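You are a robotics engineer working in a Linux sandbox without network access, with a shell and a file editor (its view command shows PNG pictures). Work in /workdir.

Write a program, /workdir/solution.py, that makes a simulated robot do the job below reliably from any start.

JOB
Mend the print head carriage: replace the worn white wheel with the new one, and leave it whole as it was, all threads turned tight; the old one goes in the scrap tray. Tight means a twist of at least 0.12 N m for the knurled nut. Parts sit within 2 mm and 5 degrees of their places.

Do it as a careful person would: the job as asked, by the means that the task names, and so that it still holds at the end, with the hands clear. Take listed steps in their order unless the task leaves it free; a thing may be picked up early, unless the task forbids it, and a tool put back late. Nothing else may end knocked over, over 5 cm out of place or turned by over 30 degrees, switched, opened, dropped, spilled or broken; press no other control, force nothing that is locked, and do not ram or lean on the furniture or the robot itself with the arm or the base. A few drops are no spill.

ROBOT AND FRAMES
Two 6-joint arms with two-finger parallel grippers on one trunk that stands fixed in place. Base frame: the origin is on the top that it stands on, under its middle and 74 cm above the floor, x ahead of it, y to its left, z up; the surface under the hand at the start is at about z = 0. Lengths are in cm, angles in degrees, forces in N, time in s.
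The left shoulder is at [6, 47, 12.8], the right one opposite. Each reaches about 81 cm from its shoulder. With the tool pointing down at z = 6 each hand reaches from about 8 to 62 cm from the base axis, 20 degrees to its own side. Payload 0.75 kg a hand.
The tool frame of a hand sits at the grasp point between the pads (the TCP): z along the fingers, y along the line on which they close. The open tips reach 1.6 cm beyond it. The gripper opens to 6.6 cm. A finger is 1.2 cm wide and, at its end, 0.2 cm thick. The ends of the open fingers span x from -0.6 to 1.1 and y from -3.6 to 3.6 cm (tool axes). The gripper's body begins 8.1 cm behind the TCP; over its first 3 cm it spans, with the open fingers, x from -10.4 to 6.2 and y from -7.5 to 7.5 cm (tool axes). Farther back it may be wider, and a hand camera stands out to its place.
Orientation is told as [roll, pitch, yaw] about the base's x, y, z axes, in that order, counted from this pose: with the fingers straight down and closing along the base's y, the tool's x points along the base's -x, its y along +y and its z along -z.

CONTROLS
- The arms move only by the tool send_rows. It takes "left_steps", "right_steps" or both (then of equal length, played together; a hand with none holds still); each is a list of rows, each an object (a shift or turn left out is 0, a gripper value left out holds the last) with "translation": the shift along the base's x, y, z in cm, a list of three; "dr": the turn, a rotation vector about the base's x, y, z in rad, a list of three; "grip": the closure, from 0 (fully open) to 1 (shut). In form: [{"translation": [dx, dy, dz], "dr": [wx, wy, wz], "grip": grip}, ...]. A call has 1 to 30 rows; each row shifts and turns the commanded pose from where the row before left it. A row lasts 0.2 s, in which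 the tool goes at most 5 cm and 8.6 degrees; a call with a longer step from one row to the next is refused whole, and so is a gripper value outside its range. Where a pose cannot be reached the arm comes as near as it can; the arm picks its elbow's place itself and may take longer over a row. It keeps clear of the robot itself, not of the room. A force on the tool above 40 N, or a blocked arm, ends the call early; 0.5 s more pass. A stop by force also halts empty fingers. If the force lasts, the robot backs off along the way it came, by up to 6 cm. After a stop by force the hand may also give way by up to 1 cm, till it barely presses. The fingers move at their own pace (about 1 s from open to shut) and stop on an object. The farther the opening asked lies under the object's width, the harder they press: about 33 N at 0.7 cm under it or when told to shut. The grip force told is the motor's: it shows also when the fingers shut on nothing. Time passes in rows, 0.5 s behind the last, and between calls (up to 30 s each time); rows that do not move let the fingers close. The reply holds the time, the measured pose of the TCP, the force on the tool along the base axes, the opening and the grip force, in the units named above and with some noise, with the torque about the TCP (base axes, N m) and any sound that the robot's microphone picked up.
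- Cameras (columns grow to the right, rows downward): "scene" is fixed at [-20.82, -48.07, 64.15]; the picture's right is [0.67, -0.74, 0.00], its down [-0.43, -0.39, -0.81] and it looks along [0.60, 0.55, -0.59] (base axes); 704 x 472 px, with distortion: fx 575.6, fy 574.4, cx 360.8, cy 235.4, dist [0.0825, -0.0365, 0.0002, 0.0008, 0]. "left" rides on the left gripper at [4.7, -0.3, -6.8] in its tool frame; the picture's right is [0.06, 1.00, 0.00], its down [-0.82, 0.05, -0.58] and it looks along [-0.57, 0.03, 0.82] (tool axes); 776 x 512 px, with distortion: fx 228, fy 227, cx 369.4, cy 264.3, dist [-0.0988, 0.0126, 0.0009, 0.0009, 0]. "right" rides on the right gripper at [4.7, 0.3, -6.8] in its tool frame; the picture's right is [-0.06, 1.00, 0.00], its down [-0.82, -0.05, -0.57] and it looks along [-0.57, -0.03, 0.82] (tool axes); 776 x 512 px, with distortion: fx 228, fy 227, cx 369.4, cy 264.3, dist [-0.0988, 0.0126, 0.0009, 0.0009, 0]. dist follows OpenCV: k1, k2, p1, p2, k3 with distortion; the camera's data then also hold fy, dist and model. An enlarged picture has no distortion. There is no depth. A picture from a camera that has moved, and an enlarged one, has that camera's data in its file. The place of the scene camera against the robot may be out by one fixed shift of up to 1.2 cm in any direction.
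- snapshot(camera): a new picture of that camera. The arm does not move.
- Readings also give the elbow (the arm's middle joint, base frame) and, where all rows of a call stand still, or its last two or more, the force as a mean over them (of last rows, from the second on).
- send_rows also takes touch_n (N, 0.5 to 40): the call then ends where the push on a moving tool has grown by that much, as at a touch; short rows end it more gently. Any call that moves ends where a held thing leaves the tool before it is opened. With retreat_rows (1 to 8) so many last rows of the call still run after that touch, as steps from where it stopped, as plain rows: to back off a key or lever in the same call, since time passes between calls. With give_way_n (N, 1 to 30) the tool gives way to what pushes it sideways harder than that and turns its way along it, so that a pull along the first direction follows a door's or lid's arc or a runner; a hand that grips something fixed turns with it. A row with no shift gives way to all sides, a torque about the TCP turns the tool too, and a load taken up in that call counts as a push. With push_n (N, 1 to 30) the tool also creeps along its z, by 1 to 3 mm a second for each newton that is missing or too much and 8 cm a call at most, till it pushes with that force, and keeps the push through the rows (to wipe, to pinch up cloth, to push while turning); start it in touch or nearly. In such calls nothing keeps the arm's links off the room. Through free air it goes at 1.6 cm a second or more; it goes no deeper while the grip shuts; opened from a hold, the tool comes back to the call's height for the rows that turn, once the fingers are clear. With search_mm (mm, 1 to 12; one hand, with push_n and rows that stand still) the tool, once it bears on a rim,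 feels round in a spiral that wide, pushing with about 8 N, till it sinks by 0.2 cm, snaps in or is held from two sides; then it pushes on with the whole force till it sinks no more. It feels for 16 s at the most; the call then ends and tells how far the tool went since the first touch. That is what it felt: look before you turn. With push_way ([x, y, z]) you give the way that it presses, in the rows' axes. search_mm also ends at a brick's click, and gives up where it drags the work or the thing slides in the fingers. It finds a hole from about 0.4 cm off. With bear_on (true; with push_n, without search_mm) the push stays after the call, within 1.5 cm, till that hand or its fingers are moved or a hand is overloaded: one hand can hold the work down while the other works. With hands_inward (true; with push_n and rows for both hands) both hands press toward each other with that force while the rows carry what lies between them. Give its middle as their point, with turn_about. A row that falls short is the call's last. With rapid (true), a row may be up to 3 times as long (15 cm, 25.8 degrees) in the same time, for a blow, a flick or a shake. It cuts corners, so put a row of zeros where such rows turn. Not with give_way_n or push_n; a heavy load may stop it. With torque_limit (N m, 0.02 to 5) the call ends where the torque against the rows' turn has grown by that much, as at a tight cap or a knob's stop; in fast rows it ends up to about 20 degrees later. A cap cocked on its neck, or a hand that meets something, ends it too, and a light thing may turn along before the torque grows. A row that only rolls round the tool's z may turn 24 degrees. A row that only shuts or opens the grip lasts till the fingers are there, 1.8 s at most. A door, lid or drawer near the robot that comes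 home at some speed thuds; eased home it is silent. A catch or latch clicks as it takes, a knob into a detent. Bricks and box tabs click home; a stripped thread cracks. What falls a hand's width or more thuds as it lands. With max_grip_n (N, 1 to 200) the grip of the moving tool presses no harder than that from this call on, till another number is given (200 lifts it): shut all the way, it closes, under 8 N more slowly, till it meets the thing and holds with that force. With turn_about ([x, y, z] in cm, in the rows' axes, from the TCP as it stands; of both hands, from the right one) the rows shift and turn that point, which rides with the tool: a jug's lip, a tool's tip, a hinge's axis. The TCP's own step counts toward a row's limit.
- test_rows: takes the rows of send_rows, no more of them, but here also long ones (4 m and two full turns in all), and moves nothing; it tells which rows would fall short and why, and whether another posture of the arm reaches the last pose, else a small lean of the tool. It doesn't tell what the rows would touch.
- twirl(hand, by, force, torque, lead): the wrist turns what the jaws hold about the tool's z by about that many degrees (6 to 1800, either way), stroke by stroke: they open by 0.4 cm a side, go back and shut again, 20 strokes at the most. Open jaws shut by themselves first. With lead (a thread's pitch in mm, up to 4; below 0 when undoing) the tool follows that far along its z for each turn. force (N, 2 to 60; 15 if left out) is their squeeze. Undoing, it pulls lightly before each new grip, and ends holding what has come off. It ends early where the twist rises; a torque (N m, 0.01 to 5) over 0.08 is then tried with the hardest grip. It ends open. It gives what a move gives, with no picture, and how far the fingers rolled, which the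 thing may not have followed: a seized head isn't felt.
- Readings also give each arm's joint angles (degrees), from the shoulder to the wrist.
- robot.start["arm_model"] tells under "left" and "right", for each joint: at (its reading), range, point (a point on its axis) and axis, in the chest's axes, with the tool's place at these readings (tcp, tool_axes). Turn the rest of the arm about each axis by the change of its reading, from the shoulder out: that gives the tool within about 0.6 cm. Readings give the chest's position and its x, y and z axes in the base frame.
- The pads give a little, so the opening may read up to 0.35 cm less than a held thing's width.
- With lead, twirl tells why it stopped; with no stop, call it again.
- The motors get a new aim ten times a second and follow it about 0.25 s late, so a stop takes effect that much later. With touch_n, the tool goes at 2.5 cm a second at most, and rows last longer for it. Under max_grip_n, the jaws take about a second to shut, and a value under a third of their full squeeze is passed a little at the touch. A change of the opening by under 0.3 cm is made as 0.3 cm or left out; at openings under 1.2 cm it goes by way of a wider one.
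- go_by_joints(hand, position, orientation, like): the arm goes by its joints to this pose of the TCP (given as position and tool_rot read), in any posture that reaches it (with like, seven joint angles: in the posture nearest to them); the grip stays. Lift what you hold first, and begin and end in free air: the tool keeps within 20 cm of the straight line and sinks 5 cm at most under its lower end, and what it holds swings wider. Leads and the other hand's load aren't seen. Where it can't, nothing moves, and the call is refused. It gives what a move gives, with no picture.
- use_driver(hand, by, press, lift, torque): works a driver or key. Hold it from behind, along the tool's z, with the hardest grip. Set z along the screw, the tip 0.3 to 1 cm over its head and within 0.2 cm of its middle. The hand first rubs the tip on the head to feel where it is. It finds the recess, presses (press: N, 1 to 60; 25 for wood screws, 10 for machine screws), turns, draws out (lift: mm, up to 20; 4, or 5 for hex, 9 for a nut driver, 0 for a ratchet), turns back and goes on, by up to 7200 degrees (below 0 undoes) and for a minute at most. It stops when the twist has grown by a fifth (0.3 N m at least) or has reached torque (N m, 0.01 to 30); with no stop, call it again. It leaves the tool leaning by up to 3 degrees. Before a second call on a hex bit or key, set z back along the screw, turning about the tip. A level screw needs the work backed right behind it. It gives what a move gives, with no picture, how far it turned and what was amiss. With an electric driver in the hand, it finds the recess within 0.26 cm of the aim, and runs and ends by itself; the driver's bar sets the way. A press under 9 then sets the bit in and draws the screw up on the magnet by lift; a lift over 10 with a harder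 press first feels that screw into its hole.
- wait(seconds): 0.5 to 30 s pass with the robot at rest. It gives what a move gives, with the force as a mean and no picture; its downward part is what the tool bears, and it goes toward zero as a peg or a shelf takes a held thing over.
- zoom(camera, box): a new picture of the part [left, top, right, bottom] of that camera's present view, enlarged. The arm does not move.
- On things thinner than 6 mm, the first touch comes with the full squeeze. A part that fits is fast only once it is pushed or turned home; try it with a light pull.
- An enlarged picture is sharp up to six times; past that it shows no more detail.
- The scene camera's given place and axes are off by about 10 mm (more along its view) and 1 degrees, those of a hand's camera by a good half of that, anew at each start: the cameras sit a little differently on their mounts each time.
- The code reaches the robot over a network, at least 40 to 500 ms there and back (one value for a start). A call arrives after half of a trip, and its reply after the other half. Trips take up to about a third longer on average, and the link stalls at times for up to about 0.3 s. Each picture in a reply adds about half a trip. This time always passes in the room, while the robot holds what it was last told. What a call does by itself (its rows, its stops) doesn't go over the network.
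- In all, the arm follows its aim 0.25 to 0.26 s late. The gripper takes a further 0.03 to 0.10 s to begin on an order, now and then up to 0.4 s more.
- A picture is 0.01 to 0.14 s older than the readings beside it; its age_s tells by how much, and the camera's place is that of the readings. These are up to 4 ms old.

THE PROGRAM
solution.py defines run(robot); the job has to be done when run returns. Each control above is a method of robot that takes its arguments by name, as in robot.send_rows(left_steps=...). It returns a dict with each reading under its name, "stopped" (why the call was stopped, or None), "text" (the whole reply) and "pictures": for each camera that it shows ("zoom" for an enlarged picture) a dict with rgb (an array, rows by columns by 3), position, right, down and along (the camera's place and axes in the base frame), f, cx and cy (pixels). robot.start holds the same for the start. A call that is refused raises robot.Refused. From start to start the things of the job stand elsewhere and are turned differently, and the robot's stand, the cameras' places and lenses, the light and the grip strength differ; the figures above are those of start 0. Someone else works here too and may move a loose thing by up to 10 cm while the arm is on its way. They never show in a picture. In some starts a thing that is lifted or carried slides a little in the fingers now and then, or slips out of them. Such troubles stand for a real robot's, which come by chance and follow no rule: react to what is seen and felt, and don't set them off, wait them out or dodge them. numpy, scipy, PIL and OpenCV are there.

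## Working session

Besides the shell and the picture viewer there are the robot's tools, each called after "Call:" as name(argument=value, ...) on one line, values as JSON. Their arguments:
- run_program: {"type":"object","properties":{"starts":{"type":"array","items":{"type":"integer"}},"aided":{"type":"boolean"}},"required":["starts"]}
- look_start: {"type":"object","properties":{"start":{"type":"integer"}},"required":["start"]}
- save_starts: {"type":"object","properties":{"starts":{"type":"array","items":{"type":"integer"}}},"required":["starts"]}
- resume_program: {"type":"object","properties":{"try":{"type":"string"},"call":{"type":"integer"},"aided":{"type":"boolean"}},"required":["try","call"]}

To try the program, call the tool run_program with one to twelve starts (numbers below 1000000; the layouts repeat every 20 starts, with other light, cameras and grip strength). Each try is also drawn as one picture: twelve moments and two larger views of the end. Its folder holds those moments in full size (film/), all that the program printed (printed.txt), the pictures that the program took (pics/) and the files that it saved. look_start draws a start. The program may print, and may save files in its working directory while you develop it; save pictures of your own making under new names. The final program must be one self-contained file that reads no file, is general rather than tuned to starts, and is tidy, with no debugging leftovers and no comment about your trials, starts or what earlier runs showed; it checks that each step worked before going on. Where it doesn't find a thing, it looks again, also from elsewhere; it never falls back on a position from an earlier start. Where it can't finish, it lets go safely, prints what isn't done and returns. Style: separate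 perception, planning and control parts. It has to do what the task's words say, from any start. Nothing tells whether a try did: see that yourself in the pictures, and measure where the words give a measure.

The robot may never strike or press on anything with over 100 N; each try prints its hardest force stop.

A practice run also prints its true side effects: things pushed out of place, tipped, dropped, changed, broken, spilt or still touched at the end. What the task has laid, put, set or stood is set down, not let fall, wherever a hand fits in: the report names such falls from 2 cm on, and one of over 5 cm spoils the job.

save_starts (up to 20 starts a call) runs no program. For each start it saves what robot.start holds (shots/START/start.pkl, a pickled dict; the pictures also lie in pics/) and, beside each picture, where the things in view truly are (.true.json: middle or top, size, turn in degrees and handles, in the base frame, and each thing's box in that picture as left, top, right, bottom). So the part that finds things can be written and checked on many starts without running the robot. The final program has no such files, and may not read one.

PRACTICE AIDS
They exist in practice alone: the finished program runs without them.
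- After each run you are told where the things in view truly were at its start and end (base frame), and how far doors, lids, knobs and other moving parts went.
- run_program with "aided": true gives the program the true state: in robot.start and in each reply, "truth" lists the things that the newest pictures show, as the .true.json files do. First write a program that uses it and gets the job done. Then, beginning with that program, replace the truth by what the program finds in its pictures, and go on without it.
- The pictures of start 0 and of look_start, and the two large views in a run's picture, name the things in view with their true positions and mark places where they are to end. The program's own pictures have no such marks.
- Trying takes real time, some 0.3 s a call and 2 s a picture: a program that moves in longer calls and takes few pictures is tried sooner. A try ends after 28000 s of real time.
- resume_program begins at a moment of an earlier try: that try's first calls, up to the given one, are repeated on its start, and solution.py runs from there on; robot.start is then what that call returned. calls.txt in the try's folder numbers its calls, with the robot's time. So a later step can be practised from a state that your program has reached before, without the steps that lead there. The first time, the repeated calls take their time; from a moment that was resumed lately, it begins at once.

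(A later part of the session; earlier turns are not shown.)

```bash
cd /workdir && cat src/00_head.py src/10_model.py src/30_bench.py src/60_run.py
```

```text
import collections
import copy

import cv2
import numpy as np
from scipy.spatial import ConvexHull
from scipy.spatial.transform import Rotation


# ----------------------------------------------------------------------------
# Geometry (lengths in cm; a pose is a 4 x 4 matrix)
# ----------------------------------------------------------------------------

def make_pose(position=(0, 0, 0), rotation=None):
    pose = np.eye(4)
    pose[:3, 3] = position
    if rotation is not None:
        pose[:3, :3] = rotation
    return pose


def turn(vector):
    """Rotation matrix of a rotation vector (rad)."""
    return cv2.Rodrigues(np.array(vector, float))[0]


def turn_vector(rotation):
    return Rotation.from_matrix(rotation).as_rotvec()


def about_z(degrees):
    return turn([0, 0, np.radians(degrees)])


def inverse(pose):
    return make_pose(-pose[:3, :3].T @ pose[:3, 3], pose[:3, :3].T)


def carry(pose, points):
    return np.asarray(points, float) @ pose[:3, :3].T + pose[:3, 3]


def gap_between(start, goal):
    """Shift and rotation vector that lead from one pose to another."""
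    return np.r_[goal[:3, 3] - start[:3, 3], turn_vector(goal[:3, :3] @ start[:3, :3].T)]


def length(vector):
    return float(np.linalg.norm(vector))


def wrap(degrees, period=360.0):
    return (degrees + period / 2) % period - period / 2


def heading(pose):
    """Direction of a pose's x axis about the vertical, in degrees."""
    return float(np.degrees(np.arctan2(pose[1, 0], pose[0, 0])))


def lean(pose):
    """Angle between a pose's z axis and the vertical line, in degrees."""
    return float(np.degrees(np.arccos(min(1.0, abs(pose[2, 2])))))



POINTING_DOWN = np.diag([-1.0, 1.0, -1.0])


def tool_pose(position, yaw):
    """Pose of a tool that points straight down."""
    return make_pose(position, about_z(yaw) @ POINTING_DOWN)


def tool_yaw(pose):
    return wrap(heading(pose) + 180)

# ----------------------------------------------------------------------------
# Shapes of the things of the job
# ----------------------------------------------------------------------------

TABLE, ORANGE, TEAL, RED, METAL, BLACK, UNKNOWN = range(7)
PAINT_COLOURS = {TABLE: (180, 150, 110), ORANGE: (195, 110, 25), TEAL: (20, 115, 115), RED: (165, 25, 35),
                 METAL: (140, 143, 148), BLACK: (30, 30, 32), UNKNOWN: (100, 100, 100)}


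class Solid:
    """A convex piece of one paint. The outline of a traced one is used for fitting."""

    def __init__(self, corners, paint, traced=True):
        self.corners, self.paint, self.traced = np.array(corners, float), paint, traced
        self.faces = np.unique(np.round(ConvexHull(self.corners).equations, 6), axis=0)

    def placed(self, pose, **changes):
        twin = copy.copy(self)
        normals = self.faces[:, :3] @ pose[:3, :3].T
        twin.corners = carry(pose, self.corners)
        twin.faces = np.c_[normals, self.faces[:, 3] - normals @ pose[:3, 3]]
        vars(twin).update(changes)
        return twin


def placed(solids, pose, **changes):
    return [solid.placed(pose, **changes) for solid in solids]


def corners_of(solids):
    return np.concatenate([solid.corners for solid in solids])


def block(xs, ys, zs, paint, traced=True):
    return Solid([(x, y, z) for x in xs for y in ys for z in zs], paint, traced)


def circle(radius, height, count=32, at=(0, 0)):
    angles = np.arange(count) * 2 * np.pi / count
    return np.c_[at[0] + radius * np.cos(angles), at[1] + radius * np.sin(angles), np.full(count, height)]


def drum(profile, paint, at=(0, 0), traced=True):
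    """A round piece, given as (radius, height) pairs."""
    return Solid(np.concatenate([circle(r, z, at=at) for r, z in profile]), paint, traced)


# Each part's frame has its origin at the middle of its underside. The cradle and the
# carriage share an origin on the table; x runs from the single stud to the pair.
STUDS = np.array([(-3.0, 0.0), (3.0, -2.6), (3.0, 2.6)])
STUD_TOP, WHEEL_SEAT, BRACE_SEAT = 9.5, 5.5, 6.52
NUT_SEAT, NUT_FREE, THREAD_PITCH = 8.36, 8.83, 0.08
WHEEL_RADIUS, WHEEL_HEIGHT = 1.2, 1.02
NUT_RADIUS, NUT_HEIGHT, NUT_HEAD = 1.022, 1.42, 0.57
BRACE_HEIGHT, BRACE_BAR, BRACE_WIDTH = 1.85, 0.9, 1.58

CRADLE = [block((-5.8, 5.8), (-6.19, 6.19), (0, 0.43), ORANGE)] + [
    piece for a in (-1, 1) for b in (-1, 1) for piece in (
        block((a * 3.45, a * 5.01), (b * 3.03, b * 4.6), (0.43, 4.39), ORANGE),
        block((a * 4.48, a * 5.01), (b * 3.03, b * 4.6), (4.39, 5.02), ORANGE),
        block((a * 3.45, a * 5.01), (b * 4.07, b * 4.6), (4.39, 5.02), ORANGE))]
CARRIAGE = [block((-4.35, 4.35), (-3.94, 3.94), (4.39, 4.76), METAL),
            block((-4.4, 3.0), (-2.3, 2.3), (1.1, 4.39), UNKNOWN, traced=False)] + [
    drum(profile, METAL, stud) for stud in STUDS
    for profile in ([(0.47, 4.76), (0.47, WHEEL_SEAT)], [(0.25, WHEEL_SEAT), (0.25, 9.35), (0.15, STUD_TOP)])]
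WHEEL_PROFILE = [(0.94, 0), (WHEEL_RADIUS, 0.24), (WHEEL_RADIUS, 0.77), (0.94, WHEEL_HEIGHT)]
RINGS = [(0.8, METAL), (0.678, BLACK), (0.424, METAL), (0.28, UNKNOWN)]
BEARING = [drum([(radius, 1.027 + 0.003 * layer), (radius, 1.028 + 0.003 * layer)], paint, traced=paint != UNKNOWN)
           for layer, (radius, paint) in enumerate(RINGS)]
SHADED_BEARING = placed(BEARING[:1], np.eye(4), paint=BLACK)
WHEEL = [drum(WHEEL_PROFILE, BLACK)] + BEARING
WORN_WHEEL = [drum(WHEEL_PROFILE, METAL)] + BEARING
NUT = [drum([(0.58, 0), (0.58, NUT_HEAD)], RED), drum([(NUT_RADIUS, NUT_HEAD), (NUT_RADIUS, NUT_HEIGHT)], RED)]
BRACE = [block((-2.4, 3.0), (-0.79, 0.79), (BRACE_BAR, 1.83), TEAL),
         block((2.21, 3.79), (-1.98, 1.98), (BRACE_BAR, 1.83), TEAL)] + [
    drum(profile, TEAL, stud) for stud in STUDS
    for profile in ([(0.51, 0), (0.51, 0.84)], [(0.905, 0.84), (0.905, BRACE_HEIGHT)])]

TRAY_FLOOR, TRAY_RIM = 0.4, 2.2
TRAY = [block((-5.5, 5.5), (-4.25, 4.25), (0, TRAY_FLOOR), RED)] + [
    wall for side in (-1, 1) for wall in (block((side * 5.2, side * 5.5), (-4.25, 4.25), (0, TRAY_RIM), RED),
                                          block((-5.5, 5.5), (side * 3.95, side * 4.25), (0, TRAY_RIM), RED))]

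FINGER_REACH, PAD_MIDDLE, WIDE_OPEN = 1.6, 0.27, 6.6
FINGER_END = [(x, y, FINGER_REACH) for x in (-0.17, 0.833) for y in (-0.007, 0.164)]
FINGER_MIDDLE = [(x, y, -1.5) for x in (-1.27, 1.423) for y in (0.301, 1.584)]
FINGER_ROOT = [(x, y, -4.8) for x in (-2.5, 2.1) for y in (0.55, 4.5)]
FINGER = [Solid(FINGER_END + FINGER_MIDDLE, BLACK), Solid(FINGER_MIDDLE + FINGER_ROOT, BLACK, traced=False)]

# paint: the main colour; width: between the fingers; tips: how far above its underside the fingertips
# end in a grip; seat: the height of its underside on the carriage; search: how far its edges are sought;
# shaded: how it looks where its bright metal mirrors the dark hand.
Kind = collections.namedtuple("Kind", "solids paint width height radius tips seat round search shaded", defaults=[None])
NUTS = Kind(NUT, RED, 2 * NUT_RADIUS, NUT_HEIGHT, NUT_RADIUS, 0.66, NUT_SEAT, True, 0.35)
WHEELS = Kind(WHEEL, BLACK, 2 * WHEEL_RADIUS, WHEEL_HEIGHT, WHEEL_RADIUS, 0.15, WHEEL_SEAT, True, 0.17)
WORN_WHEELS = WHEELS._replace(solids=WORN_WHEEL, paint=METAL, shaded=WORN_WHEEL[:1] + SHADED_BEARING)
BRACES = Kind(BRACE, TEAL, BRACE_WIDTH, BRACE_HEIGHT, 4.9, 0.7, BRACE_SEAT, False, 0.6)


def fingers(opening):
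    """Both fingers in the tool's frame."""
    return [solid for side in (-1, 1)
            for solid in placed(FINGER, make_pose((0, side * opening / 2, 0), np.diag([1.0, side, 1.0])))]



# ----------------------------------------------------------------------------
# Planning: what lies where, and where the hand fits
# ----------------------------------------------------------------------------

ON_CARRIAGE, ON_TABLE, IN_TRAY, IN_HAND, LOST = "on the carriage", "on the table", "in the tray", "in the hand", "lost"
CRUISE = 14.5


class Part:
    """A part that can be picked up. `local` is its pose on the carriage, in the tool or on the bench;
    `home` tells that it was put back and found to be seated, or tight."""

    def __init__(self, name, kind, stud=None):
        self.name, self.kind, self.stud = name, kind, stud
        self.state, self.local, self.home = ON_CARRIAGE, self.seat(), False

    def seat(self, height=None):
        """Its place on the carriage, or a place above that."""
        middle = (0, 0) if self.stud is None else STUDS[self.stud]
        return make_pose((*middle, self.kind.seat if height is None else height))

    @property
    def yaws(self):
        """Turns about its axis that make no difference."""
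        return range(0, 360, 15) if self.kind.round else [0]

    def grips(self, leans=(0,)):
        """Poses of the tool that holds it, in its own frame; the tool may lean about its closing line."""
        middle, yaws = ((0, 0), self.yaws) if self.kind.round else ((0.6, 0), (180, 0))
        return [tool_pose((*middle, self.kind.tips + 0.5 * abs(np.sin(angle))), yaw)
                @ make_pose(rotation=turn([0, angle, 0])) @ make_pose((-PAD_MIDDLE, 0, -FINGER_REACH))
                for angle in np.radians(leans) for yaw in yaws]

    @property
    def gape(self):
        """The opening that lets the fingers pass it."""
        return self.kind.width + 1.2

    def fills(self, opening):
        """Whether fingers that shut to this opening are on it."""
        return abs(opening - self.kind.width + 0.1) < 0.3


def slab(xs, ys, height):
    x, y = np.meshgrid(*[np.linspace(*ends, int(ends[1] - ends[0]) + 2) for ends in (xs, ys)])
    return np.c_[x.ravel(), y.ravel(), np.full(x.size, height)]


ASSEMBLY_TOPS = np.concatenate([slab((-5.8, 5.8), (-6.2, 6.2), 0.6), slab((-5, 5), (-4.6, 4.6), 5.1),
                                slab((-4, 4), (-3.6, 3.6), 9.9)])
BRACE_TOPS = np.concatenate([slab((-3.9, 3.9), (-0.9, 0.9), BRACE_HEIGHT), slab((2.1, 3.9), (-3.5, 3.5), BRACE_HEIGHT)])
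TRAY_TOPS = slab((-5.5, 5.5), (-4.25, 4.25), TRAY_RIM)
TRAY_TOPS = TRAY_TOPS[(np.abs(TRAY_TOPS[:, :2]) > [5.4, 4.2]).any(axis=1)]


def clearance(tool, opening, tops):
    """Room between the hand, with all that lies behind it, and the tops of things."""
    half = opening / 2
    #                 tool z,  x from, to,   half width
    boxes = np.array([(1.6,    -0.6,   1.1,  half + 0.55),
                      (0.7,    -1.3,   1.5,  half + 1.6),
                      (-1.5,   -2.0,   2.0,  half + 3.0),
                      (-3.2,   -2.6,   2.3,  half + 4.5),
                      (-5.4,   2.3,    7.9,  2.7),
                      (-8.0,   -10.5,  6.3,  7.6)]).T[:, :, None]
    x, y, z = carry(inverse(tool), tops).T
    gaps = np.maximum(np.maximum(z - boxes[0], np.abs(y) - boxes[3]), np.maximum(boxes[1] - x, x - boxes[2]))
    return float(gaps.min(initial=20.0))


class Bench:
    """All that is known of the things on the table."""

    def __init__(self):
        self.cradle = self.carriage = self.tray = None
        self.nuts = [Part("nut %d" % (stud + 1), NUTS, stud) for stud in range(len(STUDS))]
        self.wheels = [Part("wheel %d" % (stud + 1), WHEELS, stud) for stud in range(len(STUDS))]
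        self.brace = Part("the brace", BRACES)
        self.spare = Part("the new wheel", WHEELS)
        self.spare.state, self.worn = LOST, None
        self.parts = [*self.nuts, *self.wheels, self.brace, self.spare]
        self.bare = np.zeros(GRID.shape[:2], bool)
        self.clutter = np.zeros((0, 3))

    def pose_of(self, part):
        return self.carriage @ part.local if part.state == ON_CARRIAGE else part.local

    def carriage_solids(self, without=None):
        """The carriage and what is on it, in its own frame; the wheels only hide things."""
        solids = list(CARRIAGE)
        for part in self.parts:
            if part.state == ON_CARRIAGE and part is not without:
                plain = {"paint": UNKNOWN, "traced": False} if part.kind.seat == WHEEL_SEAT else {}
                solids += placed(part.kind.solids, part.local, **plain)
        return solids

    def scenery(self, without=None):
        return placed(CRADLE, self.cradle) + placed(self.carriage_solids(without), self.carriage)

    def tray_solids(self):
        return [] if self.tray is None else placed(TRAY, self.tray)

    def in_tray(self, place, margin=0.0):
        if self.tray is None:
            return False
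        return bool(np.all(np.abs(carry(inverse(self.tray), (*place[:2], 0))[:2]) - margin < (5.2, 3.95)))

    def tray_behind(self, tool):
        """Whether the camera of a hand at this pose sees the red tray behind what lies between the fingers."""
        return self.in_tray(carry(tool, np.array([-0.57, 0, 1]) * tool[2, 3]), 2.8)

    def table_solids(self):
        """The known things that stand loose on the table."""
        solids = self.tray_solids()
        for part in self.parts:
            if part.state == ON_TABLE:
                solids += placed(part.kind.solids, part.local)
        return solids

    def find_clutter(self):
        """Whatever is neither bare table nor a known thing counts as a steep heap."""
        flat = np.dstack([GRID, np.zeros(GRID.shape[:2])])
        for part in self.parts:
            if part.state == ON_TABLE:
                self.bare = self.bare | (np.linalg.norm(GRID - part.local[:2, 3], axis=-1) < part.kind.radius + 1.0)
        known = self.bare.copy()
        for pose, halves in ((self.cradle, (6.6, 7.0)), (self.tray, (6.4, 5.2))):
            if pose is not None:
                known |= (np.abs(carry(inverse(pose), flat)[..., :2]) < halves).all(axis=-1)
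        taken = grow(shrink(~known, CELL), CELL)
        depth = cv2.distanceTransform(taken.astype(np.uint8), cv2.DIST_L2, 5) * CELL
        heaps = np.dstack([GRID, np.minimum(1.5 + 2.2 * depth, 27.0)])[::4, ::4]
        self.clutter = heaps[taken[::4, ::4] & (depth[::4, ::4] < 14)]

    def tops(self, near, radius=18.0, without=None, assembly=True):
        """Top points of whatever stands round a place."""
        groups = [self.clutter]
        if assembly:
            groups.append(carry(self.cradle, ASSEMBLY_TOPS))
        if self.tray is not None:
            groups.append(carry(self.tray, TRAY_TOPS))
        for part in self.parts:
            if part.state == ON_TABLE and part is not without:
                groups.append(carry(part.local, corners_of(part.kind.solids)[::3] if part.kind.round else BRACE_TOPS))
        tops = np.concatenate(groups)
        return tops[np.linalg.norm(tops[:, :2] - near[:2], axis=1) < radius]

    def best_pose(self, arm, poses, part, assembly=True, wrist=None):
        """Of some poses of the tool, the index of one with room, in reach, upright and with little turn of the wrist."""
        tops = self.tops(poses[0][:3, 3], without=part, assembly=assembly)
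        wrist = arm.joints[5] if wrist is None else wrist
        ratings = []
        for index, pose in enumerate(poses):
            room = clearance(pose, part.gape, tops) if abs(arm.wrist_at(pose)) < 160 else -20.0
            effort = abs(arm.wrist_at(pose) - wrist) / 360 if part.kind.round else 0.5 * (index % 2)
            ratings.append(min(room, 1.5) + 1.5 * min(arm.spare_reach(pose) - 3.0, 0) - 0.03 * lean(pose) - 0.4 * effort)
        return int(np.argmax(ratings))

    def is_free(self, place, part):
        """Whether a part can be put down at this pose and be taken up again."""
        tops = self.tops(place[:3, 3], without=part)
        if np.linalg.norm(tops[:, :2] - place[:2, 3], axis=1).min(initial=20.0) < part.kind.radius + 3.2:
            return False
        grips = part.grips()[::2]
        return np.mean([clearance(place @ grip, part.gape, tops) > 1.5 for grip in grips]) > 0.3

    def free_place(self, part, arms):
        """A free pose on bare table near the cradle that all these arms reach, or None."""
        spots = GRID[::5, ::5][(shrink(self.bare, part.kind.radius + 1.5) & (GRID[..., 0] > 10))[::5, ::5]]
        cost = np.linalg.norm(spots - self.cradle[:2, 3], axis=1) + 0.15 * np.abs(spots[:, 0] - 20)
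        for spot in spots[np.argsort(cost)]:
            place = make_pose((*spot, 0), about_z(heading(self.cradle)))
            if (all(4.0 < arm.spare_reach(tool_pose((*spot, 8.0), 0)) < 36.0 for arm in arms)
                    and self.is_free(place, part)):
                return place
        return None

    def route(self, arm, start, goal):
        """Poses that lead up, across and down to the goal, clear of everything."""
        for height in (CRUISE, 18.0, 23.0, 30.0):
            ends = [arm.within_reach(make_pose((*pose[:2, 3], max(height, pose[2, 3])), pose[:3, :3]))
                    for pose in (start, goal)]
            way = arm.line(*ends, 3.0)
            if all(clearance(pose, arm.opening, self.tops(pose[:3, 3])) > 1.0 for pose in way[1:-1:2]):
                break
        return [*ends, goal]

    def lookouts(self, last):
        """Places from which to seek a thing that was last seen at this one, near ones first."""
        ring = [last[:2] + offset for offset in circle(9.0, 0, 4)[:, :2]]
        wide = [np.array([x, y], float) for x in (16, 34) for y in (-30, -10, 10, 30)]
        return [np.clip(spot, (12, -42), (42, 42))
                for spot in [last[:2], *ring, *sorted(wide, key=lambda spot: length(spot - last[:2]))]]

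    @property
    def held(self):
        return next((part for part in self.parts if part.state == IN_HAND), None)

    def steps(self):
        """What may be done next, as pairs of a verb and a part; a later one stands in when an earlier one fails."""
        stripping = self.worn is None or self.worn.state == ON_CARRIAGE
        if self.held is not None:
            if not stripping:
                yield "scrap" if self.held is self.worn else "put on", self.held
            yield "set aside", self.held
        elif stripping:
            yield from [("find", part) for part in self.parts if part.state == LOST]
            on = [part for part in (*self.nuts, self.brace, self.worn) if part and part.state == ON_CARRIAGE]
            if self.spare.state != LOST:
                yield ("take off", on[0]) if on else ("pick out the match of", self.spare)
        else:
            for part in (self.worn, self.spare, self.brace, *self.nuts):
                if part.state in (LOST, ON_TABLE):
                    yield "find" if part.state == LOST else "pick up", part
                elif part.state == ON_CARRIAGE and not part.home:
                    yield "tighten" if part.kind is NUTS else "seat", part
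                if part in (self.spare, self.brace) and not part.home:
                    return

    def not_done(self):
        """What is left of the job, in words."""
        if self.worn is None or self.worn.state == ON_CARRIAGE:
            left = ["the worn wheel is still on the carriage"]
            return left + ["%s is off and %s" % (part.name, part.state)
                           for part in (*self.nuts, self.brace) if part.state != ON_CARRIAGE]
        left = [] if self.worn.state == IN_TRAY else ["the worn wheel is not in the scrap tray"]
        for part in (self.spare, self.brace, *self.nuts):
            if part.state != ON_CARRIAGE:
                left.append("%s is not on the carriage but %s" % (part.name, part.state))
            elif not part.home:
                left.append("%s is not known to be %s" % (part.name, "tight" if part.kind is NUTS else "seated"))
        return left



# ----------------------------------------------------------------------------
# The job
# ----------------------------------------------------------------------------

TRIES = 6


def attempt(robot, what, action, *parts):
    """Do one thing; tells whether it worked."""
    try:
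        action(*parts)
        return True
    except (Mishap, robot.Refused, np.linalg.LinAlgError) as trouble:
        print("Trouble (%s): %s" % (what, trouble))
        #DEV
        note('TROUBLE', what, trouble)
        #END
        return False


def mend(robot, bench, worker):
    """Take step after step as the state of the bench calls for, until all is in place or a step keeps failing."""
    actions = {"find": worker.find, "take off": worker.take_off, "set aside": worker.set_aside,
               "pick out the match of": worker.pick_out_worn, "scrap": worker.scrap, "pick up": worker.pick_up,
               "put on": worker.put_on, "seat": worker.seat, "tighten": worker.tighten}
    begun = collections.Counter()
    while True:
        step = next((step for step in bench.steps() if begun[step] < TRIES), None)
        if step is None:
            return
        begun[step] += 1
        verb, part = step
        what = "%s %s" % (verb, part.name)
        #DEV
        checkpoint(what)
        #END
        if not attempt(robot, what, actions[verb], part):
            attempt(robot, "get clear", worker.recover)


def run(robot):
    bench = Bench()
    worker = Worker(robot, bench)
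    #DEV
    bench, worker = adopt(bench, worker)
    #END
    if any(attempt(robot, "survey", worker.survey) for _ in range(2)):
        mend(robot, bench, worker)
    attempt(robot, "park", worker.park, worker.arm)
    left = bench.not_done()
    print("Not done: " + "; ".join(left) if left else "The wheel is replaced and the nuts are tight.")
```

```bash
cd /workdir && cat src/40_arm.py src/45_eyes.py
```

```text
# ----------------------------------------------------------------------------
# Control: one arm
# ----------------------------------------------------------------------------

class Mishap(Exception):
    """A step did not work out."""


def rows_between(start, goal):
    """As few rows as may lead from one commanded pose to another."""
    gap = gap_between(start, goal)
    rolling = length(gap[:3]) < 1e-4 and length(goal[:3, 2] - start[:3, 2]) < 1e-5
    count = int(max(1, np.ceil(length(gap[:3]) / 4.9), np.ceil(np.degrees(length(gap[3:])) / (23.5 if rolling else 8.5))))
    return [{"translation": (gap[:3] / count).tolist(), "dr": (gap[3:] / count).tolist()}] * count


class Kinematics:
    """The six turning joints of an arm, in the base frame. Angles are in degrees; the last one grows
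    as the tool turns the way that tightens a nut."""

    JOINTS = [0, 1, 3, 4, 5, 6]

    def __init__(self, start, side):
        model = start["arm_model"][side]
        chest = make_pose(start["chest position"], np.array(start["chest axes"], float).T)
        self.signs = np.r_[np.ones(5), np.sign(np.dot(model["axis"][-1], model["tool_axes"][2]))]
        self.rest = self.angles(model["at"])
        self.points = carry(chest, np.array(model["point"])[self.JOINTS])
        axes = np.array(model["axis"], float)[self.JOINTS] @ chest[:3, :3].T
        self.axes = axes * (self.signs / np.linalg.norm(axes, axis=1))[:, None]
        tool = chest[:3, :3] @ np.array(model["tool_axes"], float).T
        self.tool = make_pose(carry(chest, model["tcp"]), Rotation.from_matrix(tool).as_matrix())
        self.points[5], self.axes[5] = self.tool[:3, 3], self.tool[:3, 2]
        self.shoulder = self.points[1]
        self.span = length(self.points[2] - self.points[1]) + length(self.points[4] - self.points[2])
        self.hand = length(self.tool[:3, 3] - self.points[4])

    def angles(self, readings):
        return np.array(readings, float)[self.JOINTS] * self.signs

    def forward(self, joints):
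        """Tool pose, and its change per degree of each joint."""
        pose, lines = np.eye(4), []
        for point, axis, angle in zip(self.points, self.axes, np.radians(joints - self.rest)):
            lines.append((carry(pose, point), pose[:3, :3] @ axis))
            pose = pose @ make_pose(point, turn(axis * angle)) @ make_pose(-point)
        pose = pose @ self.tool
        points, axes = np.array(lines).transpose(1, 0, 2)
        return pose, np.radians(np.c_[np.cross(axes, pose[:3, 3] - points), axes].T)

    def solve(self, pose, near):
        joints = np.array(near, float)
        scale = np.array([1, 1, 1, 20, 20, 20.0])
        for _ in range(40):
            now, slope = self.forward(joints)
            slope, gap = slope * scale[:, None], gap_between(now, pose) * scale
            step = np.linalg.solve(slope.T @ slope + 1e-5 * np.eye(6), slope.T @ gap)
            joints += step * min(1.0, 15 / max(np.abs(step).max(), 1e-9))
            if np.abs(step).max() < 1e-3:
                break
        return joints


class Arm:
    """An arm that is steered by true poses.

    The readings are off by an offset in each joint and a shift of the base; both are learnt from
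    pictures. Each joint sticks within a dead band of its aim, so the aim leads the wanted motion."""

    DEAD_BAND = np.array([0.27, 0.65, 0.24, 0.05, 0.0, 0.5])
    FIRST_SAG = np.array([0, -1.2, 0, 0, 0, 0])
    SAG_GAIN = np.array([0.5, 0.5, 0.5, 0.35, 0.35, 0.2])
    ALL, UPPER_ARM = [0, 1, 2, 3, 4, 5], [1, 2]
    WRIST, ELBOW, SHOULDER = [3, 4, 5], [2, 3, 4, 5], [1, 3, 4, 5]
    FIRST_DOUBT = np.array([3.0, 1.5, 1.5, 2.5, 2.5, 2.5, 1.2, 1.2, 0.3])
    DRIFT = np.array([0.02, 0.03, 0.03, 0.03, 0.03, 0.03, 0.01, 0.01, 0.01])

    def __init__(self, robot, side):
        self.robot, self.side = robot, side
        self.chain = Kinematics(robot.start, side)
        self.lens = robot.start["pictures"][side]
        self.errors, self.doubt = np.zeros(9), np.diag(self.FIRST_DOUBT ** 2)
        self.note(robot.start)
        self.sag = self.FIRST_SAG
        self.command, self.anchored = self.chain.forward(self.joints + self.sag)[0], False
        self.mount = inverse(self.chain.forward(self.joints)[0]) @ View(self.lens).read
        self.last_fix, self.gains = self.joints, np.ones(3)

    def note(self, reply):
        self.reply = reply
        angles = Rotation.from_euler("xyz", self.reading("tool_rot"), degrees=True)
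        read = make_pose(self.reading("position"), angles.as_matrix() @ POINTING_DOWN)
        self.joints = self.chain.solve(read, self.chain.angles(self.reading("joint angles")))
        self.opening = float(self.reading("grip_width"))
        return reply

    def reading(self, name):
        return self.reply[self.side + "_" + name]

    def pose_at(self, joints):
        return make_pose(self.errors[6:]) @ self.chain.forward(joints + self.errors[:6])[0]

    def joints_for(self, pose, near):
        return self.chain.solve(make_pose(-self.errors[6:]) @ pose, near + self.errors[:6]) - self.errors[:6]

    @property
    def pose(self):
        return self.pose_at(self.joints)

    @property
    def camera(self):
        return self.pose @ self.mount

    def spare_reach(self, pose):
        """How far the arm is from being stretched out at this tool pose."""
        wrist = pose[:3, 3] - self.chain.hand * pose[:3, 2] - self.errors[6:]
        return self.chain.span - length(wrist - self.chain.shoulder)

    def bearing(self, pose):
        """Direction from the shoulder to a pose: the tool's yaw with the wrist at its middle."""
        x, y, _ = pose[:3, 3] - self.errors[6:] - self.chain.shoulder
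        return float(np.degrees(np.arctan2(y, x)))

    def wrist_at(self, pose):
        return wrap(self.bearing(pose) - tool_yaw(pose) - self.errors[5])

    def within_reach(self, pose, spare=2.0):
        """The pose, leant outward about the TCP as far as the arm needs to reach it."""
        axis = about_z(self.bearing(pose)) @ [0, -1, 0]
        for angle in range(0, 46):
            leant = make_pose(pose[:3, 3], turn(np.radians(angle) * axis) @ pose[:3, :3])
            if self.spare_reach(leant) >= spare:
                break
        return leant

    def learn(self, pose, spread):
        """Take in a measured true pose of the tool; `spread` is the covariance of its shift and turn."""
        travelled = np.abs(self.joints - self.last_fix)[:5].sum()
        doubt = self.doubt + np.diag(self.DRIFT ** 2) * (1 + travelled / 10)
        slope = np.c_[self.chain.forward(self.joints + self.errors[:6])[1], np.eye(6, 3)]
        gain = doubt @ slope.T @ np.linalg.inv(slope @ doubt @ slope.T + spread)
        before = self.errors
        for _ in range(3):
            self.errors = before + gain @ (gap_between(self.pose, pose) + slope @ (self.errors - before))
        self.doubt, self.last_fix = doubt - gain @ slope @ doubt, self.joints

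    def zoom(self, points, margin=0.0):
        """An enlarged view of these true points, with a margin in cm."""
        local = carry(inverse(self.camera), points)
        depth = np.maximum(local[:, 2:], 2.0)
        flat = np.concatenate([(local[:, :2] + side * margin) / depth for side in (-1, 1)]).clip(-1.6, 1.6)
        square = (flat ** 2).sum(axis=1, keepdims=True)
        bent = flat * (1 + self.lens["dist"][0] * square + self.lens["dist"][1] * square ** 2)
        pixels = bent * self.lens["f"] + [self.lens["cx"], self.lens["cy"]]
        size = np.array(self.lens["rgb"].shape[1::-1])
        half = size * np.clip((np.ptp(pixels, axis=0) / size).max(), 1 / 6, 0.98) / 2
        middle = np.clip((pixels.min(axis=0) + pixels.max(axis=0)) / 2, half, size - half)
        box = [int(round(value)) for value in (*(middle - half), *(middle + half))]
        return View(self.robot.zoom(camera=self.side, box=box)["pictures"]["zoom"], self.gains)

    def snapshot(self):
        return View(self.robot.snapshot(camera=self.side)["pictures"][self.side], self.gains)

    def anchor(self):
        """In free air, make sure of the commanded pose: the rows only ever change it."""
        angles = Rotation.from_matrix(self.command[:3, :3] @ POINTING_DOWN).as_euler("xyz", degrees=True)
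        self.note(self.robot.go_by_joints(hand=self.side, position=self.command[:3, 3].tolist(),
                                          orientation=angles.tolist(), like=list(self.reading("joint angles"))))
        self.anchored = True

    def play(self, rows):
        """Send rows; tells why they were stopped, which sets the commanded pose to the measured one."""
        stop = self.note(self.robot.send_rows(**{self.side + "_steps": rows}))["stopped"]
        if stop:
            self.command, self.anchored = self.chain.forward(self.joints)[0], False
            #DEV
            note('stop', stop)
            #END
        return stop

    def send(self, aims, free=ALL):
        """Play one row for each aim (joint angles). The joints that are free to follow show how much they sag."""
        poses = [self.command] + [self.chain.forward(aim + self.sag)[0] for aim in aims]
        rows = [row for start, goal in zip(poses, poses[1:]) for row in rows_between(start, goal)]
        before = self.joints
        for first in range(0, len(rows), 30):
            stop = self.play(rows[first:first + 30])
            if stop:
                raise Mishap(stop)
        self.command, slack, moved = poses[-1], aims[-1] - self.joints, self.joints - before
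        one_way = (np.abs(moved) > 0.08) & np.all(np.diff(aims, axis=0) * np.sign(moved) > -0.02, axis=0)
        friction = np.where(one_way, np.sign(moved) * self.DEAD_BAND, slack.clip(-self.DEAD_BAND, self.DEAD_BAND))
        self.sag = self.sag + np.isin(range(6), free) * self.SAG_GAIN * (slack - friction)

    def follow(self, poses, lead=1.0, free=ALL):
        """Lead the tool through true poses, one for each row."""
        path = [self.joints]
        for pose in poses:
            path.append(self.joints_for(pose, path[-1]))
        aims = []
        for index in range(1, len(path)):
            way = path[index] - path[max(0, index - 4)]
            aims.append(path[index] + lead * self.DEAD_BAND * np.clip(way / 0.06, -1, 1))
        self.send(aims, free)

    def line(self, start, goal, step):
        """Poses along a straight line; the wrist turns the way that its range allows."""
        gap = gap_between(start, goal)
        spin = wrap(self.bearing(goal) - self.bearing(start)) - (self.wrist_at(goal) - self.wrist_at(start))
        rest = turn_vector(about_z(-spin) @ goal[:3, :3] @ start[:3, :3].T)
        count = int(max(1, np.ceil(length(gap[:3]) / step), np.ceil((abs(spin) + np.degrees(length(rest))) / 7)))
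        return [make_pose(start[:3, 3] + share * gap[:3], about_z(share * spin) @ turn(share * rest) @ start[:3, :3])
                for share in np.arange(1, count + 1) / count]

    def move(self, *goals, step=2.5, free=ALL):
        """Go through these true poses along straight lines."""
        stops = [self.pose, *goals]
        self.follow([pose for a, b in zip(stops, stops[1:]) for pose in self.line(a, b, step)], free=free)

    def nudge(self, goal, joints, tip=(0, 0, 0), rows=1, free=ALL):
        """Bring a point of the tool to its goal by some joints alone, at the cost of a slight lean.

        The wrist by itself leaves the height as it is."""
        slope = self.chain.forward(self.joints + self.errors[:6])[1]
        slope[:3] += np.cross(slope[3:].T, self.pose[:3, :3] @ tip).T
        gap = np.r_[carry(goal, tip) - carry(self.pose, tip), gap_between(self.pose, goal)[3:]]
        wanted = [0, 1, 5] if len(joints) == 3 else [0, 1, 2, 5]
        step = np.zeros(6)
        step[joints] = np.linalg.solve(slope[wanted][:, joints], gap[wanted]).clip(-2.5, 2.5)
        lead = self.DEAD_BAND * np.clip(step / 0.06, -1, 1)
        self.send([self.joints + lead + step * (row + 1) / rows for row in range(rows)], free)

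    def settle(self, goal, within=0.05, tries=6, tip=(0, 0, 0)):
        """Correct the pose until a point of the tool rests at its goal; gives how far aside it still is."""
        for attempt in range(tries + 1):
            miss = carry(goal, tip) - carry(self.pose, tip)
            aside, askew = length(miss[:2]), np.degrees(length(gap_between(self.pose, goal)[3:]))
            if attempt == tries or (aside < within and abs(miss[2]) < 0.15 and askew < 1.3):
                return aside
            if length(miss) > 0.45 or askew >= 1.3:
                self.move(goal, step=0.5)
            else:
                self.nudge(goal, self.WRIST if abs(miss[2]) < 0.15 else self.ELBOW, tip)

    def roll_to(self, wrist, step=23.0, gripping=False):
        """Turn the last joint alone; a hand that grips bears down lightly meanwhile. Gives the twist (N m)."""
        count = int(max(np.ceil(abs(wrist - self.joints[5]) / step), 1))
        press = np.array([0, self.DEAD_BAND[1] + 0.2, 0, 0, 0, 0]) * gripping
        aims = [np.r_[self.joints[:5], angle] for angle in np.linspace(self.joints[5], wrist, count + 1)]
        self.send([aim + press for aim in aims] + aims[-1:] * gripping, [] if gripping else self.ALL)
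        return -float(np.dot(self.reading("moment"), self.chain.forward(self.joints)[0][:3, 2]))

    def rest(self):
        """Hold still, with no pull on any joint."""
        self.send([self.joints], [])

    def open_to(self, opening):
        self.play([{"grip": float(np.clip(1 - opening / WIDE_OPEN, 0, 1))}])


# ----------------------------------------------------------------------------
# Looking with the hand cameras
# ----------------------------------------------------------------------------

class Eyes:
    """Keeps the bench's poses and the arms' calibration true to what the hand cameras show."""

    def __init__(self, bench):
        self.bench = bench
        self.raised = 0.0

    def hand_solids(self, arm, without=None):
        """The fingers and what they hold, in the camera's frame."""
        solids = fingers(arm.opening)
        for part in self.bench.parts:
            if part.state == IN_HAND and part is not without:
                solids = solids + placed(part.kind.solids, part.local)
        return placed(solids, inverse(arm.mount))

    def top_view(self, arm, view, height=0.5):
        return TopView(view, arm.camera, height, self.hand_solids(arm))

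    def fit_fingers(self, arm):
        view = arm.zoom(carry(arm.pose, corners_of(fingers(arm.opening)[::2])), 0.9)
        fit = find_fingers(view, arm.opening, inverse(arm.mount))
        #DEV
        note('fingers', arm.side, fit.share, view=view)
        #END
        return fit

    def calibrate(self, arm, fit):
        """Correct the arm by a fit of the cradle."""
        cradle = self.bench.cradle
        tool = cradle @ inverse(fit.pose) @ inverse(arm.mount)
        lever = np.eye(6)
        lever[:3, 3:] = np.cross(np.eye(3), tool[:3, 3] - cradle[:3, 3]).T
        lever = lever @ np.kron(np.eye(2), cradle[:3, :3])
        #DEV
        self.innovation = gap_between(arm.pose, tool)
        #END
        arm.learn(tool, lever @ fit.spread @ lever.T + np.diag([0.01] * 3 + [0.001] * 3) ** 2)

    def meet_assembly(self, arm, top):
        """Find the assembly from afar; the first sight of it fixes its place in the bench's frame."""
        bench = self.bench
        solids = CRADLE + bench.carriage_solids()
        for place in spot_cradle(top)[:2]:
            view = arm.zoom([(*place, 4.0)], 12.0)
            fit = find_assembly(view, arm.camera, solids, place, self.hand_solids(arm))
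            seen = arm.camera @ fit.pose
            #DEV
            note('assembly', arm.side, fit.share, fit.count, seen[:3, 3], heading(seen), lean(seen), view=view)
            #END
            if fit.share < 0.6 or fit.count < 150 or lean(seen) > 12 or abs(seen[2, 3]) > 5:
                continue
            if bench.cradle is None:
                upright = make_pose(rotation=about_z(heading(seen)))
                offset = (upright @ inverse(fit.pose))[:2, 3]
                bench.cradle = bench.carriage = make_pose((*(arm.camera[:2, 3] - offset), 0)) @ upright
            self.calibrate(arm, fit)
            return True
        return False

    def inspect(self, arm):
        """Look at the assembly, and correct the arm and the carriage's pose. Gives the view."""
        bench = self.bench
        loose, hand = bench.carriage_solids(), self.hand_solids(arm)
        whole = CRADLE + placed(loose, inverse(bench.cradle) @ bench.carriage)
        view = arm.zoom(carry(bench.cradle, corners_of(whole)), 0.5)
        guess = inverse(arm.camera) @ bench.cradle
        fit = fit_pose(view, whole, guess, (0.5, 0.5, 0.5, 2, 2, 2), hand, 0.5)
        if fit.share < 0.6:
            guess = centre_on_colours(view, whole, guess, hand)[0]
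            fit = max(fit, fit_pose(view, whole, guess, (2, 2, 2, 5, 5, 5), hand, 0.9), key=lambda fit: fit.share)
        #DEV
        view.marks.clear()
        #END
        fixed = fit_pose(view, CRADLE, fit.pose, (1, 1, 1, 3, 3, 3), hand + placed(whole[len(CRADLE):], fit.pose))
        if fixed.share < 0.5 or fixed.count < 40:
            #DEV
            note('inspect failed', fit.share, fixed.share, fixed.count, view=view)
            #END
            raise Mishap("the cradle is not seen where it should be")
        self.calibrate(arm, fixed)
        to_camera = inverse(arm.camera)
        others = hand + placed(CRADLE, to_camera @ bench.cradle)
        free = fit_pose(view, loose, to_camera @ bench.cradle, (0.2, 0.2, 0.3, 3, 3, 2), others, 0.3)
        studs = carry(arm.camera @ free.pose, np.c_[STUDS, np.full(3, STUD_TOP)])
        self.raised = float(studs[:, 2].max() - STUD_TOP)
        if self.raised < 0.12:
            #DEV
            view.marks.pop()
            #END
            free = fit_pose(view, loose, to_camera @ bench.cradle, (0.15, 0.15, 0.03, 0.2, 0.2, 1.5), others, 0.2)
        bench.carriage = arm.camera @ free.pose
        #DEV
        note('inspect', fixed.share, free.share, 'inn', deg(self.innovation), 'car', deg(gap_between(bench.cradle, bench.carriage)), 'up', self.raised, view=view)
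        #END
        return view

    def gauge_seated(self, arm, view, part, play=0.04):
        """Refit a part that sits on its studs; tells whether it is there."""
        bench, to_camera = self.bench, inverse(arm.camera)
        others = self.hand_solids(arm) + placed(bench.scenery(without=part), to_camera)
        leeway = (play, play, 0.4, 1, 1, 0.01 if part.kind.round else 0.5)
        guess = to_camera @ bench.carriage @ part.seat(part.local[2, 3])
        fit = fit_part(view, part.kind, guess, leeway, others, min(part.kind.search, 0.35))
        local = inverse(to_camera @ bench.carriage) @ fit.pose
        #DEV
        note('seated', part.name, fit.share, fit.count, local[:3, 3] - part.seat()[:3, 3], lean(local), view=view)
        #END
        if fit.share < 0.5 or fit.count < 15:
            return False
        part.local = local
        return True

    def gauge_held(self, arm, part):
        """Refit the part in the fingers, in which it may have slid or swung; tells whether it is seen."""
        kind = part.kind
        view = arm.zoom(carry(arm.pose @ part.local, corners_of(kind.solids)), 0.9)
        others = self.hand_solids(arm, without=part) + placed(self.bench.scenery(), inverse(arm.camera))
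        middle = make_pose((0, 0, kind.tips + 0.3))
        leeway = (0.3, 0.05, 0.3, 1, 6, 0.01 if kind.round else 1.5)

        def refit(x, z, swing):
            guess = inverse(arm.mount) @ part.local @ middle @ make_pose((x, 0, z), turn([0, np.radians(swing), 0]))
            return fit_part(view, kind, guess @ inverse(middle), leeway, others, min(kind.search, 0.35), middle[2, 3])

        fit = refit(0, 0, 0)
        if fit.share < 0.6:
            fits = [refit(x, z, swing) for x in (-0.35, 0, 0.35) for z in (-0.3, 0.0) for swing in (-15, 0, 15)]
            best = max(fits, key=lambda fit: fit.share * (fit.count >= 30))
            fit = best if best.share > fit.share + 0.08 else fit
        local = arm.mount @ fit.pose
        #DEV
        view.marks[:] = []; fit_part(view, kind, fit.pose, leeway, others, 0.1, middle[2, 3])
        note('held', part.name, fit.share, fit.count, deg(gap_between(part.local, local)), local[:3, 3], lean(local), view=view)
        #END
        if fit.share < 0.45 or fit.count < 30:
            return False
        part.local = local
        return True

    def pick_out_worn(self, arm):
        """The wheel on the carriage whose tyre is clearly the lightest, or None."""
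        bench, view = self.bench, self.inspect(arm)
        to_camera = inverse(arm.camera)
        lights = [tyre_lightness(view, to_camera @ bench.pose_of(wheel),
                                 self.hand_solids(arm) + placed(bench.scenery(without=wheel), to_camera))
                  for wheel in bench.wheels]
        #DEV
        note('lights', np.array(lights))
        #END
        darkest, middle, lightest = sorted(lights)
        return bench.wheels[lights.index(lightest)] if darkest > 0 and lightest > 1.4 * middle else None

    def scan(self, arm, place, radius=13.0):
        """Bring the map round a place up to date. Gives the view, and whether it shows the whole tray."""
        bench, to_camera = self.bench, inverse(arm.camera)
        view = arm.zoom([(*place[:2], 0.5)], radius)
        hiding = self.hand_solids(arm) + placed(bench.scenery(), to_camera)
        tray = spot_tray(TopView(view, arm.camera, 0.7 * TRAY_RIM, hiding))
        if tray is not None:
            bench.tray = tray
        top = TopView(view, arm.camera, 0.5, hiding + placed(bench.table_solids(), to_camera))
        bench.bare = np.where(top.seen & (np.linalg.norm(GRID - place[:2], axis=-1) < radius), top.table, bench.bare)
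        bench.find_clutter()
        #DEV
        note('scan', place[:2], 'tray', None if tray is None else tray[:2, 3], view=view); show_map(bench)
        #END
        return view, tray is not None

    def sightings(self, arm, view, part, place, radius):
        """Points round a place, at its height, over which the part may be; the nearest first."""
        bench, kind, to_camera = self.bench, part.kind, inverse(arm.camera)
        if kind.seat == WHEEL_SEAT:
            plane = to_camera @ make_pose(place + [0, 0, kind.height])
            spots = [place[:2] + spot for spot in spot_wheels(view, plane, radius, kind.paint)[:4]]
        else:
            others = self.hand_solids(arm) + placed(bench.scenery(), to_camera)
            spots = spot_coloured(TopView(view, arm.camera, place[2] + 0.8 * kind.height, others), kind)
        taken = [other.local[:2, 3] for other in bench.parts
                 if other is not part and other.kind is kind and other.state == ON_TABLE]
        spots = [spot for spot in spots if length(spot - place[:2]) < 1.5 * radius
                 and all(length(spot - other) > 1.5 for other in taken)]
        return [np.r_[spot, place[2]] for spot in sorted(spots, key=lambda spot: length(spot - place[:2]))]

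    def examine(self, arm, part, place):
        """Look closely for a part that stands on a level surface at this point. Gives its pose, or None."""
        kind, radius, to_camera = part.kind, part.kind.radius + 2.5, inverse(arm.camera)
        view = arm.zoom([place + [0, 0, 0.7]], radius)
        others = self.hand_solids(arm) + placed(self.bench.scenery() + self.bench.tray_solids(), to_camera)
        spots = self.sightings(arm, view, part, place, radius)
        for spot in spots:
            leeway = (0.6, 0.6, 0.02, 0.1, 0.1, 0.01 if kind.round else 10)
            fit = max((fit_part(view, kind, to_camera @ pose, leeway, others, kind.search)
                       for pose in resting_poses(kind, spot)), key=lambda fit: fit.share)
            leeway = (0.3, 0.3, 0.4, 0.5, 0.5, 0.01 if kind.round else 3)
            fit = fit_part(view, kind, fit.pose, leeway, others, 0.1)
            pose = arm.camera @ fit.pose
            #DEV
            view.marks[:] = []; fit_part(view, kind, fit.pose, leeway, others, 0.1)
            note('examine', part.name, fit.share, fit.count, pose[:3, 3], view=view)
            #END
            if fit.share > 0.5 and fit.count > 30 and abs(pose[2, 3] - place[2]) < 0.04 * length(fit.pose[:3, 3]):
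                return make_pose(pose[:3, 3], about_z(heading(pose)))
        #DEV
        note('examine failed', part.name, spots, view=view)
        #END
        return None
```

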